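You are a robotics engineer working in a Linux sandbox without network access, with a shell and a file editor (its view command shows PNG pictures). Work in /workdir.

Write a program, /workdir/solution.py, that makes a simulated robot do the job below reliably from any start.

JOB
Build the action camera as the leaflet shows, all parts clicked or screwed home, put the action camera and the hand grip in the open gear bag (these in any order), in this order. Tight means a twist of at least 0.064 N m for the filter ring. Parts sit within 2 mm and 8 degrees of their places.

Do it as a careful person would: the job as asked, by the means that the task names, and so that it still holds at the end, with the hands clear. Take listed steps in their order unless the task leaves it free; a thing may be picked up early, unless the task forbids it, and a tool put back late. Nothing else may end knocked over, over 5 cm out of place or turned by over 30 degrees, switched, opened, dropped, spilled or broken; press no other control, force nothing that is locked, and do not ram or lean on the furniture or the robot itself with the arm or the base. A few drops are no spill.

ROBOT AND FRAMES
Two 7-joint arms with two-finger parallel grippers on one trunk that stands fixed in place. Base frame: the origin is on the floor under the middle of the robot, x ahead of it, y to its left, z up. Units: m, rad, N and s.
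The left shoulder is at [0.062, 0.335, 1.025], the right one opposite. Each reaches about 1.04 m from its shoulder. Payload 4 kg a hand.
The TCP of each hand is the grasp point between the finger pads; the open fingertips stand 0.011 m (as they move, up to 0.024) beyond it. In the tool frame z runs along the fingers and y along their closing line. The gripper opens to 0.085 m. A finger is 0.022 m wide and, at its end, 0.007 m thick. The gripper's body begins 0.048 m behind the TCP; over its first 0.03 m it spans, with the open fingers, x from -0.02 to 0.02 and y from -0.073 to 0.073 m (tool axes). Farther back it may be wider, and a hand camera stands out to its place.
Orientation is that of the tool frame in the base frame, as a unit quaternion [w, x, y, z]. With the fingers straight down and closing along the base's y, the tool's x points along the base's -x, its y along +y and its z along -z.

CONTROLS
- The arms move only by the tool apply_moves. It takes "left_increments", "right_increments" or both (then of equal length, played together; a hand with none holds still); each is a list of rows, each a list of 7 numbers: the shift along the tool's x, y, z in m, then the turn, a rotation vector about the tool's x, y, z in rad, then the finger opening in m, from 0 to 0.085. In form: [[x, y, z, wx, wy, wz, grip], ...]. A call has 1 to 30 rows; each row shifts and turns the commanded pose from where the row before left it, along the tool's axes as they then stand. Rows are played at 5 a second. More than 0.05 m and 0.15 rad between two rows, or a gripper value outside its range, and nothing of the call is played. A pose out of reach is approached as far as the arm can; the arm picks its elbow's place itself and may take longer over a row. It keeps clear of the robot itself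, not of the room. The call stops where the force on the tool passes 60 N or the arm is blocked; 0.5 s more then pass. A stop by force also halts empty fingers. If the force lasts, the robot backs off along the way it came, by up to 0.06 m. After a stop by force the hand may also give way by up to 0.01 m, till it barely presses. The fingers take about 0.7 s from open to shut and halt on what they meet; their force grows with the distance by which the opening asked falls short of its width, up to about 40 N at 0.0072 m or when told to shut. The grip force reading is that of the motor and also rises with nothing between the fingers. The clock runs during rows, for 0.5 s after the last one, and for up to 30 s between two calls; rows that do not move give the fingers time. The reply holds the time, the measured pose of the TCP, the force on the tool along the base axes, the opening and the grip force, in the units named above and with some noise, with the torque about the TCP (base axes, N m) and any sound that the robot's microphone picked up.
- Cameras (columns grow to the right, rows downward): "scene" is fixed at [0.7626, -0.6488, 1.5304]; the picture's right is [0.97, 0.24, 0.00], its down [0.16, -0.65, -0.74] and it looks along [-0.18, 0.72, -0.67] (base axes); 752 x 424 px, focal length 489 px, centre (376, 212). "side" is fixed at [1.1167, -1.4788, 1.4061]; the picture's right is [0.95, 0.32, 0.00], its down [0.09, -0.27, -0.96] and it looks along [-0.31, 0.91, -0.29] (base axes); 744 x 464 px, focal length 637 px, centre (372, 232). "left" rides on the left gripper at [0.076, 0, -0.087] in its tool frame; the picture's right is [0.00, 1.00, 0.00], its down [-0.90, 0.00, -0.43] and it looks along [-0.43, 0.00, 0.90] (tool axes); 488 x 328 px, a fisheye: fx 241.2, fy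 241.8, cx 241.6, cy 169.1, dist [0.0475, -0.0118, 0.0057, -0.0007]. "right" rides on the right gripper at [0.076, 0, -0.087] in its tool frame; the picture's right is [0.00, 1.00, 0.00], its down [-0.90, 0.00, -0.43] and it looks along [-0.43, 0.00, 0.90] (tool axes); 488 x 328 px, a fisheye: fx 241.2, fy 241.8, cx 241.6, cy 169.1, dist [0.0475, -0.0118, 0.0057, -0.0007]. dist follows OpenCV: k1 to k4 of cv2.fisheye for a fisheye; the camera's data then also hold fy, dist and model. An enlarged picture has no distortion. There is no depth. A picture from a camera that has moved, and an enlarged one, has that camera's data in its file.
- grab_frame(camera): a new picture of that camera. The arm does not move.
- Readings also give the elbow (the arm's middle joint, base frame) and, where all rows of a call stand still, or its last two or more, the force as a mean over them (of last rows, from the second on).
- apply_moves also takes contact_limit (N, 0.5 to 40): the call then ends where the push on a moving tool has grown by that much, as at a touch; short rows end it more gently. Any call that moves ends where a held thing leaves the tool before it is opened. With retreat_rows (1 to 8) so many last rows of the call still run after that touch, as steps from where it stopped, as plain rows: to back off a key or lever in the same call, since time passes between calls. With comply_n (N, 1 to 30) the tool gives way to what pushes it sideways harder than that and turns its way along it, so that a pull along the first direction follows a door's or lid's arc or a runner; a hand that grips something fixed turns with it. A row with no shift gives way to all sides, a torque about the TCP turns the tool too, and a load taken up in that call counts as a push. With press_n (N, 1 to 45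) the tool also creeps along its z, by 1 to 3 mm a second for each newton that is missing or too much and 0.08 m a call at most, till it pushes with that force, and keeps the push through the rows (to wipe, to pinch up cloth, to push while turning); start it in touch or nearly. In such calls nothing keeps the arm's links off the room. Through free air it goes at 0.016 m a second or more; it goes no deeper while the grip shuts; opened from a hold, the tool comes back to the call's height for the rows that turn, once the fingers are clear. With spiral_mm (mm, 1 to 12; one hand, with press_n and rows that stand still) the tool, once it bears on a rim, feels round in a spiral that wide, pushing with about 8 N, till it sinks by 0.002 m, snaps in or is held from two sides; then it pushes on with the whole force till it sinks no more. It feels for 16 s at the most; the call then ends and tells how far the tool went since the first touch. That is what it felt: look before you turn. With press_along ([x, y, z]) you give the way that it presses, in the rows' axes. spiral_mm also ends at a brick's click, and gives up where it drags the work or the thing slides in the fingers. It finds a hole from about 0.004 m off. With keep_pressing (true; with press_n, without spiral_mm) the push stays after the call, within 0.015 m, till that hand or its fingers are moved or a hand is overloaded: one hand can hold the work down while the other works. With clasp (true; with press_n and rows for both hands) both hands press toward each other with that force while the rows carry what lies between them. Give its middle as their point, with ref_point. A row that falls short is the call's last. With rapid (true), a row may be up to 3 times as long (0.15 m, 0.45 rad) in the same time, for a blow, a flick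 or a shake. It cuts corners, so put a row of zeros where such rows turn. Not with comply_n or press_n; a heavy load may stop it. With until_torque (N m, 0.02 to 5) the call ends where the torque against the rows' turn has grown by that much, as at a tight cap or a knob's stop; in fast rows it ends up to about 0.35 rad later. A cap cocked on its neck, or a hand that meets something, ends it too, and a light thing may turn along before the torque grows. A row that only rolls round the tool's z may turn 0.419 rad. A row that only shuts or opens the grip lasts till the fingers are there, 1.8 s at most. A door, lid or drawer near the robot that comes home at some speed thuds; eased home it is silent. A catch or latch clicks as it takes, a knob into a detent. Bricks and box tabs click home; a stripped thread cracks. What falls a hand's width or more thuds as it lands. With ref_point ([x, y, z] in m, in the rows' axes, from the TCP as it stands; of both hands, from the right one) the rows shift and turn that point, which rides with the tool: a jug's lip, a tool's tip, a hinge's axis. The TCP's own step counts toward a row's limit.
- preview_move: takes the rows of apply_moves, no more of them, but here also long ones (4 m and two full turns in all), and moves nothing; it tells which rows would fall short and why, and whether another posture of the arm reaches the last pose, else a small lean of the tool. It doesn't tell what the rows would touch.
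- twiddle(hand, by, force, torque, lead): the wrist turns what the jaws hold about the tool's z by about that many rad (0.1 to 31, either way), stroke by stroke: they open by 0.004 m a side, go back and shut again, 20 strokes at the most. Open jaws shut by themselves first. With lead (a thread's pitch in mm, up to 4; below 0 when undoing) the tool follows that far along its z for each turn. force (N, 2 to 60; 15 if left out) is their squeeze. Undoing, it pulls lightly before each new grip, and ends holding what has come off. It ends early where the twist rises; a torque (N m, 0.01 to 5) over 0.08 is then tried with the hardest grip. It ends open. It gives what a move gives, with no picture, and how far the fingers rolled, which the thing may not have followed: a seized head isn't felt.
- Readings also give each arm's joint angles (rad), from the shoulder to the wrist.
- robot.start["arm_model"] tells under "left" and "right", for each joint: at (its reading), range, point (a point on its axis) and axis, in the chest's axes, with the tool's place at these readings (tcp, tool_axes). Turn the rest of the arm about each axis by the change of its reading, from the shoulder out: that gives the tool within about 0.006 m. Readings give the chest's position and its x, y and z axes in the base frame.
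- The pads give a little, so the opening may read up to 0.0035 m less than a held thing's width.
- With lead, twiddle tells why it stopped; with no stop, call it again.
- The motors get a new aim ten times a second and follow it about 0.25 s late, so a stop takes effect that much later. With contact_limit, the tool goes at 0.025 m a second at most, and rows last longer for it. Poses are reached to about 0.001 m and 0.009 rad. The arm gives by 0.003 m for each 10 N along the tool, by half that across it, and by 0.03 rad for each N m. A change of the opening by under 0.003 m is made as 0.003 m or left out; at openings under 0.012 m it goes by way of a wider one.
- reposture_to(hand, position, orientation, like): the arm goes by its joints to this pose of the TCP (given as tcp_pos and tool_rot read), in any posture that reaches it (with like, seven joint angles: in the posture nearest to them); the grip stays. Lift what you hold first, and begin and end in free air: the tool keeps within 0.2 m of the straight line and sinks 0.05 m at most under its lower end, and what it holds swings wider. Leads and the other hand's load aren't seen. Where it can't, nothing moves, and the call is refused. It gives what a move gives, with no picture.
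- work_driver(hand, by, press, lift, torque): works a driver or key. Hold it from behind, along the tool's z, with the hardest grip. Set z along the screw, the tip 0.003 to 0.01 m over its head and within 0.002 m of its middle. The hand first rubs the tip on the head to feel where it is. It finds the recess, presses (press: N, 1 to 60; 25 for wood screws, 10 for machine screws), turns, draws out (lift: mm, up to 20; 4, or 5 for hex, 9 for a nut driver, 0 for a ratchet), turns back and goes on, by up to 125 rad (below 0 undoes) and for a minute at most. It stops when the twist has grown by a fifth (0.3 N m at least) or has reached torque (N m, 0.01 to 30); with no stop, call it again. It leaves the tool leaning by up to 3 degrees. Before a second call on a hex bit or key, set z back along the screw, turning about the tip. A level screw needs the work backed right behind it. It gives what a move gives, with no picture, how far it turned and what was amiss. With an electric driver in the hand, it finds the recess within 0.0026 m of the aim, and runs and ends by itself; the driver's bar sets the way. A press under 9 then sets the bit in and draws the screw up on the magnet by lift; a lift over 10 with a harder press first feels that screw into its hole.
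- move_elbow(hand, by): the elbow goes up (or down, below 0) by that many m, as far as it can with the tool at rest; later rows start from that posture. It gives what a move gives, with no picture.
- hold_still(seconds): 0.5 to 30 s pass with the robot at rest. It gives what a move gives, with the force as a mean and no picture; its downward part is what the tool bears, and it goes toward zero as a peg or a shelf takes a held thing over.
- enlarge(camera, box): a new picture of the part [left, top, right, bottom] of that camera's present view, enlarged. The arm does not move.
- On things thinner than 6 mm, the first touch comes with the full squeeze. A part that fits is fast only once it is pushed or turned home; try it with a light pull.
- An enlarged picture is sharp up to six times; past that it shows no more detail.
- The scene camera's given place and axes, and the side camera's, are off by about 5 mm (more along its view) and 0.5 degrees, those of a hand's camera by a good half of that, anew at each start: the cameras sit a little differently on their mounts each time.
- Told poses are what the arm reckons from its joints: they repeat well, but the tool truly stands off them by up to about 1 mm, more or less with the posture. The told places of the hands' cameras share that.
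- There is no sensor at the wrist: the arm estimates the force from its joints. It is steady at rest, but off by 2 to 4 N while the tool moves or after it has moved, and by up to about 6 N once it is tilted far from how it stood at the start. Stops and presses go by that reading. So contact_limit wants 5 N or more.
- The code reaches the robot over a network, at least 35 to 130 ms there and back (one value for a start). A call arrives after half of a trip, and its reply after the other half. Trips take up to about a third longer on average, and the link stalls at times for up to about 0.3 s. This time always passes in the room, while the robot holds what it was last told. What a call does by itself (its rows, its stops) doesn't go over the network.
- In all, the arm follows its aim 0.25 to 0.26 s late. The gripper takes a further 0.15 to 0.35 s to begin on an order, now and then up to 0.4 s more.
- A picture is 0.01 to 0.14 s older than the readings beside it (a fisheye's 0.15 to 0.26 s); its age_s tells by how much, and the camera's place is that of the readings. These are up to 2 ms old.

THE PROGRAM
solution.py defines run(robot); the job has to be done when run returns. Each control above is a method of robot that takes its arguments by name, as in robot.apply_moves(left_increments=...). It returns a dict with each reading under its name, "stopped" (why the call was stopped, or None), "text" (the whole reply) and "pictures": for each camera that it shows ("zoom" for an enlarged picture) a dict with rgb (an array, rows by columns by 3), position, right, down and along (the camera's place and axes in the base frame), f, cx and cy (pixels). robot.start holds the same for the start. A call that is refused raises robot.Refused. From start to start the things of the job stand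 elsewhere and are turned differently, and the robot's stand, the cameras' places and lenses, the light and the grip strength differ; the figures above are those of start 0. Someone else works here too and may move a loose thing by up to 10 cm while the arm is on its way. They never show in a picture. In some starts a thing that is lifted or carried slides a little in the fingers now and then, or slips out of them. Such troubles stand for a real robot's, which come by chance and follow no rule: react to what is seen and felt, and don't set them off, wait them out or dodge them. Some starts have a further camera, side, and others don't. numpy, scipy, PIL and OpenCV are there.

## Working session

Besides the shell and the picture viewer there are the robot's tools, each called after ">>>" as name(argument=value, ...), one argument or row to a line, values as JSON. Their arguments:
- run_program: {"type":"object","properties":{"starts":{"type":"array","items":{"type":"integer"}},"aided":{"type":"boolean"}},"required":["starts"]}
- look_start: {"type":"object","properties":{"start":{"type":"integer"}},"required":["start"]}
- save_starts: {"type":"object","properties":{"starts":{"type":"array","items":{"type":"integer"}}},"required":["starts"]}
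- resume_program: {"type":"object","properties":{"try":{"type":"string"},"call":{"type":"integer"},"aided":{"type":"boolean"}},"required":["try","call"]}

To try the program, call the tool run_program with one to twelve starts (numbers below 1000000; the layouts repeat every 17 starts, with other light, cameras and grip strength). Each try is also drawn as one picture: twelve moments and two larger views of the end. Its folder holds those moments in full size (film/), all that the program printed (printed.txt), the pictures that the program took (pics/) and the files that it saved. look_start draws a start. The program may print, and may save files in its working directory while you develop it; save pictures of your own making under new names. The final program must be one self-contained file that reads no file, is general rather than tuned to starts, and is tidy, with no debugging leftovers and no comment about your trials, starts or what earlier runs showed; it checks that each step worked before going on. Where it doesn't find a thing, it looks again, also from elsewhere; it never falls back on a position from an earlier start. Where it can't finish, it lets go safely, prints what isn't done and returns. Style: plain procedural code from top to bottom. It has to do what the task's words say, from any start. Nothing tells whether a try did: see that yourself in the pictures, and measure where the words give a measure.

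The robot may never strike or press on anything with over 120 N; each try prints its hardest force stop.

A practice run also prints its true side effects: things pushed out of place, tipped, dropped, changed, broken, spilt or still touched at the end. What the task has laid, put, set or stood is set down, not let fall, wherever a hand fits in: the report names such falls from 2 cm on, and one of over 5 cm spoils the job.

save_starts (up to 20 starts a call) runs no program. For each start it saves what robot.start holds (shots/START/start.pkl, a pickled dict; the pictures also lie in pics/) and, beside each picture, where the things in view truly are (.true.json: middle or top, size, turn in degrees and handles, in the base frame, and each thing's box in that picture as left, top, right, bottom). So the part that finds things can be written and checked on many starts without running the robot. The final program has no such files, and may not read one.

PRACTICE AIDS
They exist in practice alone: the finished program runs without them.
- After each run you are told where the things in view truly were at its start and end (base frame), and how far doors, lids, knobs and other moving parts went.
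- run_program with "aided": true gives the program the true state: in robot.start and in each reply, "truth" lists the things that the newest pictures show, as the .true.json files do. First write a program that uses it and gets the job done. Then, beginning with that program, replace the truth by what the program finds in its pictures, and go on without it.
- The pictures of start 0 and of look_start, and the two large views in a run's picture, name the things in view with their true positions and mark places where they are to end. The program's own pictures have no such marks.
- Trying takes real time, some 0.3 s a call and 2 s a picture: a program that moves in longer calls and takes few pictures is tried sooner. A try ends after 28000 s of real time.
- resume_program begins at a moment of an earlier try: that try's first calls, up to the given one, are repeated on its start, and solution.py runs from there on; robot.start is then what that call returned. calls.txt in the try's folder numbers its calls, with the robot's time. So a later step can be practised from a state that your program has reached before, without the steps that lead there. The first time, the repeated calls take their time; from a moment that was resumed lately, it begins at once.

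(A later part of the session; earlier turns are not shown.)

```bash
cd /workdir; wc runs/016_start38/log.txt; cut -c1-220 runs/016_start38/log.txt | head -220
```

```text
  505  6920 43340 runs/016_start38/log.txt
[1] TEXT ["left joints allow a turn about the tool's z of: [3.142, -2.967]"]
[2] TEXT ["left joints allow a turn about the tool's z of: [3.142, -2.967]"]
[2] > survey
[8]  TEXT ["left joints allow a turn about the tool's z of: [2.967, -2.967]"]
[10]  TEXT ["left joints allow a turn about the tool's z of: [2.967, -3.142]"]
[11]  find_furniture board [pic1,pic2,pic3,pic4] = [<605.6,-104.4,740.0 y135.0 t0.0>,1.068]   2.5s
[11]  find_furniture leaflet [pic1,pic2,pic3,pic4] = [<818.4,-34.3,740.0 y-42.2 t0.0>,0.472]   2.6s
[11]  find_furniture bag [pic1,pic2,pic3,pic4] = [<657.1,278.2,740.0 y134.6 t0.0>,0.382]   1.4s
[11]  find_part hand grip [pic1,pic2,pic3,pic4] = [<396.1,-86.4,740.0 y15.7 t0.0>,0.398]   1.0s
[12]  TEXT ["left joints allow a turn about the tool's z of: [3.316, -3.316]"]
[13]  TEXT ["left joints allow a turn about the tool's z of: [3.316, -3.316]"]
[16]  TEXT ["left joints allow a turn about the tool's z of: [3.316, -3.316]"]
[19]  TEXT ["left joints allow a turn about the tool's z of: [3.316, -3.316]"]
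[22]  TEXT ["left joints allow a turn about the tool's z of: [3.316, -3.316]"]
[24]  calibrate =  [-1.15  1.86  2.52] [ 0.12 -0.12  0.21]  0.7s
[25]  TEXT ["left joints allow a turn about the tool's z of: [3.142, -2.967]"]
[26]  TEXT ["left joints allow a turn about the tool's z of: [3.142, -2.967]"]
[40]  calibrate =  [-0.26  0.98  0.18] [-0.1   0.11 -0.23]  0.5s
[40]  find_furniture board [pic1,pic2,pic3,pic4] = [<604.1,-105.1,740.0 y135.1 t0.0>,1.178]   1.8s
[40]  find_furniture leaflet [pic1,pic2,pic3,pic4] = [<818.5,-32.6,740.0 y-42.8 t0.0>,0.561]   2.5s
[40]  find_furniture bag [pic1,pic2,pic3,pic4] = [<655.6,280.0,740.0 y134.4 t0.0>,0.400]   1.4s
[40]  find_part hand grip [pic1,pic2,pic3,pic4] = [<393.7,-87.7,740.0 y15.5 t0.0>,0.434]   1.0s
[40]  find_part front cover [pic1,pic2,pic3,pic4] = [<717.1,-169.8,749.0 y-44.8 t0.0>,0.762]   0.5s
[40]  find_part body [pic1,pic2,pic3,pic4] = [<543.1,-100.8,749.0 y24.2 t0.0>,1.106]   0.5s
[40]  find_part battery [pic1,pic2,pic3,pic4] = [<605.7,80.6,740.0 y80.8 t0.0>,0.862]   0.5s
[40]  find_part lens module [pic1,pic2,pic3,pic4] = [<632.0,-28.6,749.0 y54.4 t0.0>,0.668]   1.0s
[40]  find_part filter ring [pic1,pic2,pic3,pic4] = [<628.4,-201.8,749.0 y-15.6 t0.0>,1.212]   0.5s
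[40]  find_part memory card [pic1,pic2,pic3,pic4] = [<542.5,18.3,749.0 y134.1 t0.0>,0.436]   0.8s
[40]  find_part lens cap [pic1,pic2,pic3,pic4] = [<702.6,-262.8,749.0 y-2.3 t0.0>,0.806]   0.4s
[40]  find_part shutter cap [pic1,pic2,pic3,pic4] = [<626.5,-90.0,749.0 y-15.9 t0.0>,1.176]   0.5s
[40] survey =  board<604.1,-105.1,740.0 y135.1 t0.0> leaflet<818.5,-32.6,740.0 y-42.8 t0.0> bag<655.6,280.0,740.0 y134.4 t0.0> hand grip<393.7,-87.7,740.0 y15.5 t0.0> front cover<717.1,-169.8,749.0 y-44.8 t0.0> body<543.
[42] locate body =  <542.5,-101.1,749.5 y24.6 t0.0> true [0.541, -0.101, 0.756] 25.0 0 [0.88] 0.7s
[42] > fit memory card
[42]  > put_aside body
[44]   locate body =  <542.4,-101.1,749.4 y24.6 t0.0> true [0.541, -0.101, 0.756] 25.0 0 [0.88] 0.8s
[44]   > pick body right 0.048 <0.0,0.0,24.5 y-0.0 t0.0>
[46]    measure body pic15 = True <542.1,-100.9,749.5 y24.5 t0.2> d=[-0.24  0.22  0.08] [0.89] 0.3s
[47]    creep [0.41 0.4  0.32] [ 0.41  0.39 -0.27] tol 1.0
[48]    guard <542.0,-100.6,776.4 y24.8 t0.5> F [-1.5, -0.6, 1.3] Tz 0.08 w 0.0592 
[54]    creep [-0.28 -0.02  0.12] [-0.18 -0.09 -0.27] tol 0.4
[56]   > set_down <542.0,-76.0,749.0 y30.0 t0.0>
[58]    measure_grip pic16 =  d=[-0.62  0.03 -0.03] r=[ 0.04  0.07 -0.19] [0.89, 0.89] 0.3s
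[64]    creep [ 0.61 -0.71 -0.68] [-0.46  0.17  0.21] tol 0.7
[65]    guard <542.3,-75.5,774.3 y29.4 t0.3> F [-1.3, -0.7, 2.8] Tz 0.18 w 0.048 
[66]    guard STOP <542.3,-75.9,774.3 y29.4 t0.3> F [-1.2, -0.3, 2.3] Tz 0.11 w 0.048 
[69]    measure body pic17 = True <542.8,-76.1,749.7 y29.7 t0.2> d=[ 0.65  0.09 -0.22] [0.91] 0.3s
[71]  locate memory card =  <542.4,18.0,749.2 y134.9 t0.1> true [0.541, 0.018, 0.761] -45.0 0 [0.81] 0.6s
[71]  > pick memory card right 0.002 <0.0,0.0,37.4 y-90.0 t0.0>
[73]   measure memory card pic19 = True <542.0,18.4,749.7 y134.9 t0.0> d=[-0.39  0.48  0.47] [0.75] 0.3s
[75]   creep [-0.1  -0.53 -0.34] [0.04 0.02 0.14] tol 1.0
[76]   guard <542.1,18.8,790.2 y44.5 t0.0> F [2.2, -0.1, 3.4] Tz 0.16 w 0.0132 
[79]   creep [ 0.18 -0.12  0.26] [-0.15  0.18 -0.22] tol 0.4
[81]  > insert memory card <29.0,-0.0,4.0 y-0.0 t0.0>
[83]   measure_grip pic20 =  d=[-0.86 -0.   -0.01] r=[0.   0.16 0.  ] [0.99, 0.79] 0.2s
[83]   measure body pic20 = True <542.8,-76.2,749.5 y29.7 t0.1> d=[ 0.03 -0.18 -0.15] [0.91] 0.2s
[85]   guard <568.2,-62.9,805.2 y-60.3 t0.2> F [0.7, 0.6, 2.7] Tz 0.1 w 0.002 h 18.03
[91]   creep [ 0.42 -0.04 -0.27] [-0.   -0.1  -0.23] tol 0.6
[92]   measure_grip pic21 =  d=[-0.06 -0.02  0.06] r=[ 0.03 -0.06 -0.01] [0.88, 0.88] 0.2s
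[92]   measure body pic21 = True <542.6,-76.2,749.4 y29.8 t0.1> d=[-0.2   0.03 -0.13] [0.9] 0.0s
[98]   creep [-0.67  0.09 -0.61] [ 0.16 -0.36  0.2 ] tol 0.2
[99]   guard STOP <568.3,-62.4,800.2 y-60.1 t0.3> F [-0.8, -0.7, 0.5] Tz 0.19 w 0.002 h 13.09
[101]   creep [ 0.08  0.18 -0.2 ] [0.3  0.35 0.1 ] tol 0.6
[102]   measure_grip pic22 =  d=[-0.02 -0.02  0.03] r=[ 0.01  0.04 -0.01] [0.87, 0.88] 0.2s
[102]   measure body pic22 = True <542.5,-76.1,749.1 y29.8 t0.1> d=[-0.09  0.15 -0.27] [0.87] 0.2s
[108]   creep [0.27 0.25 0.35] [-0.26 -0.17  0.11] tol 0.2
[109]   guard STOP <568.3,-62.5,791.1 y-60.0 t0.3> F [-0.3, 2.4, 1.5] Tz 0.22 w 0.002 h 4.25
[110]   press 10 <568.7,-62.2,790.9 y-60.0 t0.3> F [-1.4, 2.1, 9.1] Tz 0.19 w 0.002 h 4.05
[117]  measure body pic23 = True <543.2,-76.7,749.0 y29.3 t0.1> d=[ 0.65 -0.63 -0.17] [0.74] 0.2s
[117]  sits memory card = <29.4,-0.1,4.2 y-0.1 t0.4>  [0.72, 0.72, 0.67, 0.66, 0.66, 0.65] 0.0s
[117] > fit battery
[119]  locate battery =  <606.8,81.0,740.6 y81.3 t0.1> true [0.605, 0.08, 0.752] 81.0 0 [0.88] 0.5s
[119]  > pick battery left 0.040 <0.0,0.0,35.6 y180.0 t0.0>
[122]   TEXT ["left joints allow a turn about the tool's z of: [2.269, -4.887]"]
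[123]   TEXT ["left joints allow a turn about the tool's z of: [2.269, -4.887]"]
[124]   measure battery pic25 = True <605.0,80.1,739.8 y81.3 t0.0> d=[-1.82 -0.86 -0.8 ] [0.94] 0.2s
[125]   TEXT ["left joints allow a turn about the tool's z of: [2.269, -4.887]"]
[125]   creep [-0.05  0.14  0.22] [-0.23  0.06 -0.01] tol 1.0
[126]   TEXT ["left joints allow a turn about the tool's z of: [2.269, -4.887]"]
[126]   guard <605.2,79.9,777.9 y-98.7 t0.3> F [-0.5, 0.7, 0.8] Tz -0.07 w 0.0512 
[127]   TEXT ["left joints allow a turn about the tool's z of: [2.269, -4.887]"]
[128]   TEXT ["left joints allow a turn about the tool's z of: [2.269, -4.887]"]
[129]   TEXT ["left joints allow a turn about the tool's z of: [2.269, -4.887]"]
[130]   TEXT ["left joints allow a turn about the tool's z of: [2.269, -4.887]"]
[131]   TEXT ["left joints allow a turn about the tool's z of: [2.269, -4.887]"]
[132]   TEXT ["left joints allow a turn about the tool's z of: [2.269, -4.887]"]
[132]   creep [-0.15 -0.55  0.12] [ 0.16 -0.05 -0.01] tol 0.4
[133]   TEXT ["left joints allow a turn about the tool's z of: [2.269, -4.887]"]
[134]   TEXT ["left joints allow a turn about the tool's z of: [2.269, -4.887]"]
[134]  > insert battery <14.0,0.0,4.0 y180.0 t0.0>
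[135]   TEXT ["left joints allow a turn about the tool's z of: [4.712, -2.269]"]
[136]   measure_grip pic26 =  d=[-0.64 -0.03  0.08] r=[ 0.02 -0.16 -0.01] [0.97, 0.97] 0.2s
[136]   measure body pic26 = True <542.4,-75.4,748.9 y29.0 t0.3> d=[-0.77  1.3  -0.06] [0.63] 0.2s
[137]   TEXT ["left joints allow a turn about the tool's z of: [4.538, -2.269]"]
[138]   TEXT ["left joints allow a turn about the tool's z of: [4.712, -2.269]"]
[138]   guard <555.7,-68.2,803.3 y29.0 t0.2> F [0.0, 0.1, -1.5] Tz 0.08 w 0.0404 h 18.64
[139]   TEXT ["left joints allow a turn about the tool's z of: [4.712, -2.269]"]
[139]   creep [-0.03 -0.03  0.43] [-0.05  0.11 -0.07] tol 0.6
[140]   measure_grip pic27 =  d=[ 0.34 -0.03 -0.33] r=[ 0.04  0.2  -0.04] [0.88, 0.86] 0.2s
[140]   measure body pic27 = True <542.1,-75.6,748.3 y29.1 t0.3> d=[-0.28 -0.2  -0.61] [0.63] 0.0s
[141]   TEXT ["left joints allow a turn about the tool's z of: [4.712, -2.269]"]
[142]   TEXT ["left joints allow a turn about the tool's z of: [4.712, -2.269]"]
[143]   TEXT ["left joints allow a turn about the tool's z of: [4.712, -2.269]"]
[144]   TEXT ["left joints allow a turn about the tool's z of: [4.712, -2.269]"]
[145]   TEXT ["left joints allow a turn about the tool's z of: [4.712, -2.269]"]
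[146]   TEXT ["left joints allow a turn about the tool's z of: [4.712, -2.269]"]
[146]   creep [-0.74 -0.46 -0.01] [ 0.11 -0.08 -0.22] tol 0.2
[147]   TEXT ["left joints allow a turn about the tool's z of: [4.712, -2.269]"]
[147]   guard STOP <554.6,-68.8,788.5 y29.0 t0.3> F [-1.1, 0.1, -0.5] Tz -0.11 w 0.0404 h 4.78
[148]   TEXT ["left joints allow a turn about the tool's z of: [4.712, -2.269]"]
[148]   press 10 <555.4,-69.4,788.3 y28.8 t0.2> F [-2.6, 2.4, 9.1] Tz -0.17 w 0.0404 h 4.58
[149]  TEXT ["left joints allow a turn about the tool's z of: [4.712, -2.269]"]
[150]  TEXT ["left joints allow a turn about the tool's z of: [4.712, -2.269]"]
[151]  TEXT ["left joints allow a turn about the tool's z of: [4.712, -2.269]"]
[152]  TEXT ["left joints allow a turn about the tool's z of: [4.712, -2.269]"]
[153]  TEXT ["left joints allow a turn about the tool's z of: [4.712, -2.269]"]
[154]  TEXT ["left joints allow a turn about the tool's z of: [4.538, -2.269]"]
[155]  measure body pic28 = True <542.8,-75.8,749.2 y28.8 t0.4> d=[ 0.7  -0.23  0.93] [0.64] 0.2s
[155]  sits battery = <13.8,0.4,4.2 y-180.0 t0.2>  [0.98, 0.97, 0.31, 0.3, 0.29, 0.29] 0.0s
[155] > fit lens module
[156]  TEXT ["left joints allow a turn about the tool's z of: [3.491, -3.665]"]
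[157]  locate lens module =  <630.1,-29.4,748.7 y55.3 t0.0> true [0.63, -0.029, 0.767] 55.0 0 [0.85] 0.5s
[157]  > pick lens module right 0.041 <0.0,0.0,35.6 y-0.0 t0.0>
[158]   TEXT ["left joints allow a turn about the tool's z of: [3.142, -2.967]"]
[159]   TEXT ["left joints allow a turn about the tool's z of: [3.142, -2.967]"]
[162]   measure lens module pic30 = True <631.0,-28.9,748.6 y55.2 t0.1> d=[ 0.91  0.5  -0.12] [0.87] 0.3s
[163]   creep [-0.4  -0.41  0.37] [-0.01  0.09 -0.15] tol 1.0
[164]   guard <630.0,-28.7,787.0 y54.9 t0.2> F [0.2, -0.4, 0.6] Tz 0.08 w 0.0524 
[170]   creep [ 0.54 -0.45 -0.23] [-0.01  0.09 -0.4 ] tol 0.4
[172]  > insert lens module <-15.5,0.0,4.0 y0.0 t0.0>
[174]   measure_grip pic31 =  d=[-0.64  0.01  0.01] r=[-0.01 -0.09  0.01] [0.91, 0.91] 0.2s
[174]   measure body pic31 = True <543.9,-76.1,749.1 y28.8 t0.3> d=[ 1.04 -0.28 -0.1 ] [0.66] 0.2s
[176]   guard <530.5,-83.1,803.6 y28.7 t0.8> F [0.6, 1.1, 0.4] Tz 0.12 w 0.0408 h 19.10
[182]   creep [-0.19 -0.42 -0.1 ] [ 0.02 -0.17 -0.11] tol 0.6
[183]   measure_grip pic32 =  d=[ 0.17  0.02 -0.1 ] r=[-0.02  0.16  0.03] [0.81, 0.81] 0.3s
[183]   measure body pic32 = True <544.2,-75.8,750.2 y29.0 t0.1> d=[0.27 0.28 1.04] [0.59] 0.0s
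[189]   creep [0.13 0.09 0.61] [-0.11  0.01 -0.35] tol 0.2
[190]   guard STOP <530.6,-82.8,795.5 y28.8 t0.1> F [0.3, 0.5, 3.1] Tz 0.09 w 0.0408 h 10.01
[191]   press 10 <530.8,-82.5,794.8 y28.8 t0.1> F [-0.1, -0.4, 8.9] Tz 0.08 w 0.0408 h 9.31
[192]   press 18 <531.4,-82.1,792.6 y28.8 t0.2> F [-3.7, -2.0, 17.3] Tz 0.09 w 0.0408 h 7.11
[193]   press 26 <531.8,-81.8,789.5 y28.8 t0.4> F [-4.2, -3.8, 20.0] Tz 0.1 w 0.0408 h 4.01
[194]   TEXT ['heard: snap']
[194]   press 33 <532.7,-81.0,787.7 y28.8 t0.5> F [-5.2, -4.6, 32.1] Tz 0.11 w 0.0408 h 2.21
[201]  measure body pic33 = True <544.9,-74.9,749.3 y27.9 t0.1> d=[ 0.75  0.89 -0.89] [0.64] 0.3s
[201]  sits lens module = <-15.5,0.1,3.9 y0.6 t0.2>  [0.86, 0.86, 0.32, 0.28, 0.27, 0.28] 0.1s
[201] > fit front cover
[203]  locate front cover =  <715.7,-169.7,749.2 y-45.2 t0.0> true [0.714, -0.17, 0.76] -45.0 0 [0.89] 0.6s
[203]  > pick front cover right 0.048 <0.0,0.0,25.5 y-0.0 t0.0>
[205]   measure front cover pic35 = True <715.2,-170.1,748.5 y-45.0 t0.1> d=[-0.46 -0.4  -0.66] [0.82] 0.3s
[206]   creep [ 0.04 -0.93 -0.03] [ 0.24  0.12 -0.13] tol 1.0
[207]   guard <716.0,-169.6,777.1 y-45.2 t0.1> F [-0.1, 0.5, -1.0] Tz 0.11 w 0.0588 
[213]   creep [-0.17 -0.15  0.27] [0.09 0.06 0.02] tol 0.4
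[215]  > insert front cover <-0.0,-0.0,14.0 y-0.0 t0.0>
[217]   measure_grip pic36 =  d=[-1.32  0.01 -0.08] r=[0.01 0.23 0.01] [0.62, 0.86] 0.3s
[217]   measure body pic36 = True <544.8,-75.2,748.8 y27.9 t0.0> d=[-0.08 -0.24 -0.5 ] [0.73] 0.3s
[219]   guard <545.4,-74.3,807.9 y27.8 t0.3> F [0.4, -0.4, 1.5] Tz 0.08 w 0.048 h 33.34
[221]   creep [0.05 0.42 0.14] [ 0.18  0.01 -0.12] tol 0.6
[222]   measure_grip pic37 =  d=[ 0.03 -0.02 -0.02] r=[ 0.01  0.15 -0.02] [0.79, 0.79] 0.2s
[222]   measure body pic37 = True <544.9,-75.4,748.8 y28.0 t0.0> d=[ 0.05 -0.24  0.03] [0.68] 0.0s
[228]   creep [-0.46  1.   -0.37] [ 0.09  0.15 -0.21] tol 0.2
[229]   guard STOP <545.9,-74.1,802.3 y27.8 t0.4> F [1.1, -0.4, 1.9] Tz 0.09 w 0.048 h 27.73
[231]   creep [-0.12 -0.07  0.33] [ 0.12  0.04 -0.21] tol 0.6
[232]   measure_grip pic38 =  d=[-0.01 -0.01  0.01] r=[ 0.02 -0.01 -0.  ] [0.79, 0.8] 0.3s
[232]   measure body pic38 = True <544.9,-75.2,748.7 y28.1 t0.0> d=[ 0.01  0.18 -0.09] [0.78] 0.0s
[238]   creep [ 0.31 -0.18 -0.69] [ 0.2  -0.42 -0.28] tol 0.2
[239]   guard STOP <545.8,-75.0,802.7 y27.8 t0.3> F [-0.4, -0.8, 2.8] Tz 0.12 w 0.048 h 28.20
[247]   creep [-0.31  0.74 -0.49] [-0.05  0.11  0.33] tol 0.6
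[248]   measure_grip pic39 =  d=[ 0.01  0.   -0.02] r=[ 0.03  0.01 -0.  ] [0.8, 0.8] 0.2s
[248]   measure body pic39 = True <544.8,-74.9,748.7 y28.2 t0.0> d=[-0.11  0.35  0.01] [0.7] 0.0s
[254]   creep [0.34 0.18 0.02] [-0.03 -0.1   0.06] tol 0.2
[255]   guard STOP <546.5,-74.4,802.6 y28.2 t0.3> F [0.9, 1.0, 1.9] Tz 0.15 w 0.048 h 28.11
[258]   creep [ 0.2  -0.08  0.01] [ 0.09 -0.07  0.06] tol 0.6
[259]   measure_grip pic40 =  d=[-0.  0. -0.] r=[ 0.01 -0.01 -0.01] [0.8, 0.8] 0.2s
[259]   measure body pic40 = True <544.9,-75.2,748.8 y28.1 t0.0> d=[ 0.16 -0.29  0.07] [0.7] 0.0s
[265]   creep [-0.09 -0.76  0.24] [-0.08  0.13  0.14] tol 0.2
[266]   guard STOP <546.0,-75.3,802.4 y28.2 t0.5> F [-0.2, 1.7, 1.1] Tz 0.06 w 0.048 h 27.84
[269]   creep [0.03 0.16 0.44] [-0.08  0.13  0.26] tol 0.6
[270]   measure_grip pic41 =  d=[-0.   -0.01  0.01] r=[ 0.01 -0.01  0.01] [0.8, 0.8] 0.3s
[270]   measure body pic41 = True <544.8,-75.1,748.8 y28.1 t0.0> d=[-0.09  0.01  0.02] [0.73] 0.0s
[276]   creep [-0.08 -0.08 -0.09] [-0.04 -0.09 -0.17] tol 0.2
[277]   guard STOP <545.7,-75.3,802.6 y27.9 t0.2> F [1.1, -1.6, 2.1] Tz 0.06 w 0.048 h 28.01
[283]   creep [0.44 0.25 0.31] [-0.1   0.14  0.19] tol 0.6
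[284]   measure_grip pic42 =  d=[ 0.03 -0.01  0.02] r=[ 0.   -0.    0.01] [0.8, 0.8] 0.2s
[284]   measure body pic42 = True <544.8,-75.0,748.8 y28.1 t0.0> d=[-0.03  0.18  0.01] [0.72] 0.0s
[290]   creep [-0.38  0.6  -0.22] [-0.1   0.15  0.1 ] tol 0.2
[291]   guard STOP <546.1,-73.9,802.5 y28.2 t0.3> F [-0.5, -0.3, 2.2] Tz 0.03 w 0.048 h 27.87
[296]   creep [0.24 0.08 0.27] [ 0.07 -0.05 -0.49] tol 0.6
[297]   measure_grip pic43 =  d=[-0.03  0.    0.03] r=[ 0.   -0.04 -0.  ] [0.81, 0.81] 0.3s
[297]   measure body pic43 = True <544.9,-74.8,748.8 y28.0 t0.0> d=[ 0.05  0.2  -0.05] [0.62] 0.0s
[303]   creep [0.42 0.08 0.79] [-0.05 -0.05 -0.21] tol 0.2
[304]   guard STOP <546.2,-73.5,802.3 y27.8 t0.6> F [0.3, -0.8, 1.4] Tz 0.19 w 0.048 h 27.70
[307]   creep [-0.    0.05  0.29] [ 0.08  0.34 -0.21] tol 0.6
[308]   measure_grip pic44 =  d=[ 0.01  0.   -0.01] r=[0.01 0.03 0.  ] [0.81, 0.81] 0.3s
[308]   measure body pic44 = True <545.0,-74.9,748.8 y28.0 t0.0> d=[ 0.16 -0.16  0.03] [0.74] 0.0s
[314]   creep [-0.66 -0.84  0.47] [ 0.06 -0.07 -0.08] tol 0.2
[315]   guard STOP <545.9,-75.2,802.4 y27.9 t0.3> F [-0.3, -1.3, 1.1] Tz 0.16 w 0.048 h 27.77
[316]   MISHAP the front cover doesn't go in
[316]  MISHAP the front cover doesn't go in
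[316] > recover
[317]  > set_down <468.0,12.0,749.0 y30.0 t0.0>
[319]   measure_grip pic45 =  d=[-0.07 -0.01  0.02] r=[ 0.02 -0.04 -0.04] [0.82, 0.82] 0.2s
[320]   creep [-0.02 -0.12  0.67] [0.23 0.14 0.2 ] tol 0.7
[321]   guard <468.8,12.4,774.7 y30.3 t0.2> F [-0.7, -0.2, 3.1] Tz 0.15 w 0.048 h 0.05
[322]   guard STOP <468.6,12.7,774.7 y30.3 t0.1> F [0.6, 0.4, 3.1] Tz 0.1 w 0.048 h 0.05
[325]   measure front cover pic46 = True <468.4,12.3,748.1 y30.2 t0.1> d=[ 0.52 -0.07 -0.79] [0.85] 0.2s
[325] > survey
[331]  TEXT ["left joints allow a turn about the tool's z of: [2.967, -2.967]"]
[333]  TEXT ["left joints allow a turn about the tool's z of: [2.967, -3.142]"]
[334]  find_furniture board [pic47,pic48,pic49,pic50] = [<603.9,-104.8,740.0 y135.0 t0.0>,1.179]   1.8s
[334]  find_furniture leaflet [pic47,pic48,pic49,pic50] = [<817.7,-32.4,740.0 y-42.6 t0.0>,0.602]   2.6s
[334]  find_furniture bag [pic47,pic48,pic49,pic50] = [<655.8,279.1,740.0 y134.1 t0.0>,0.406]   1.5s
[334]  find_part hand grip [pic47,pic48,pic49,pic50] = [<394.1,-87.8,740.0 y2.8 t0.0>,0.466]   1.0s
[334]  find_part front cover [pic47,pic48,pic49,pic50] = [<468.5,12.4,749.0 y29.9 t0.0>,1.129]   0.8s
[334]  find_part body [pic47,pic48,pic49,pic50] = [<546.3,-74.3,749.0 y28.1 t0.0>,0.620]   1.4s
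[334]  find_part filter ring [pic47,pic48,pic49,pic50] = [<628.3,-201.4,749.0 y-5.9 t0.0>,1.270]   0.4s
[334]  find_part lens cap [pic47,pic48,pic49,pic50] = [<702.0,-262.8,749.0 y-2.1 t0.0>,0.815]   0.3s
[334]  find_part shutter cap [pic47,pic48,pic49,pic50] = [<626.6,-90.1,749.0 y10.0 t0.0>,1.179]   0.3s
[334] survey =  board<603.9,-104.8,740.0 y135.0 t0.0> leaflet<817.7,-32.4,740.0 y-42.6 t0.0> bag<655.8,279.1,740.0 y134.1 t0.0> holder<541.8,18.8,749.7 y134.9 t0.0> hand grip<394.1,-87.8,740.0 y2.8 t0.0> front cover<468.
[335] TEXT ["left joints allow a turn about the tool's z of: [3.665, -3.665]"]
[336] locate body =  <543.8,-75.0,748.7 y27.9 t0.1> true [0.544, -0.075, 0.756] 28.0 0 [0.63] 0.5s
[336] > fit front cover
```

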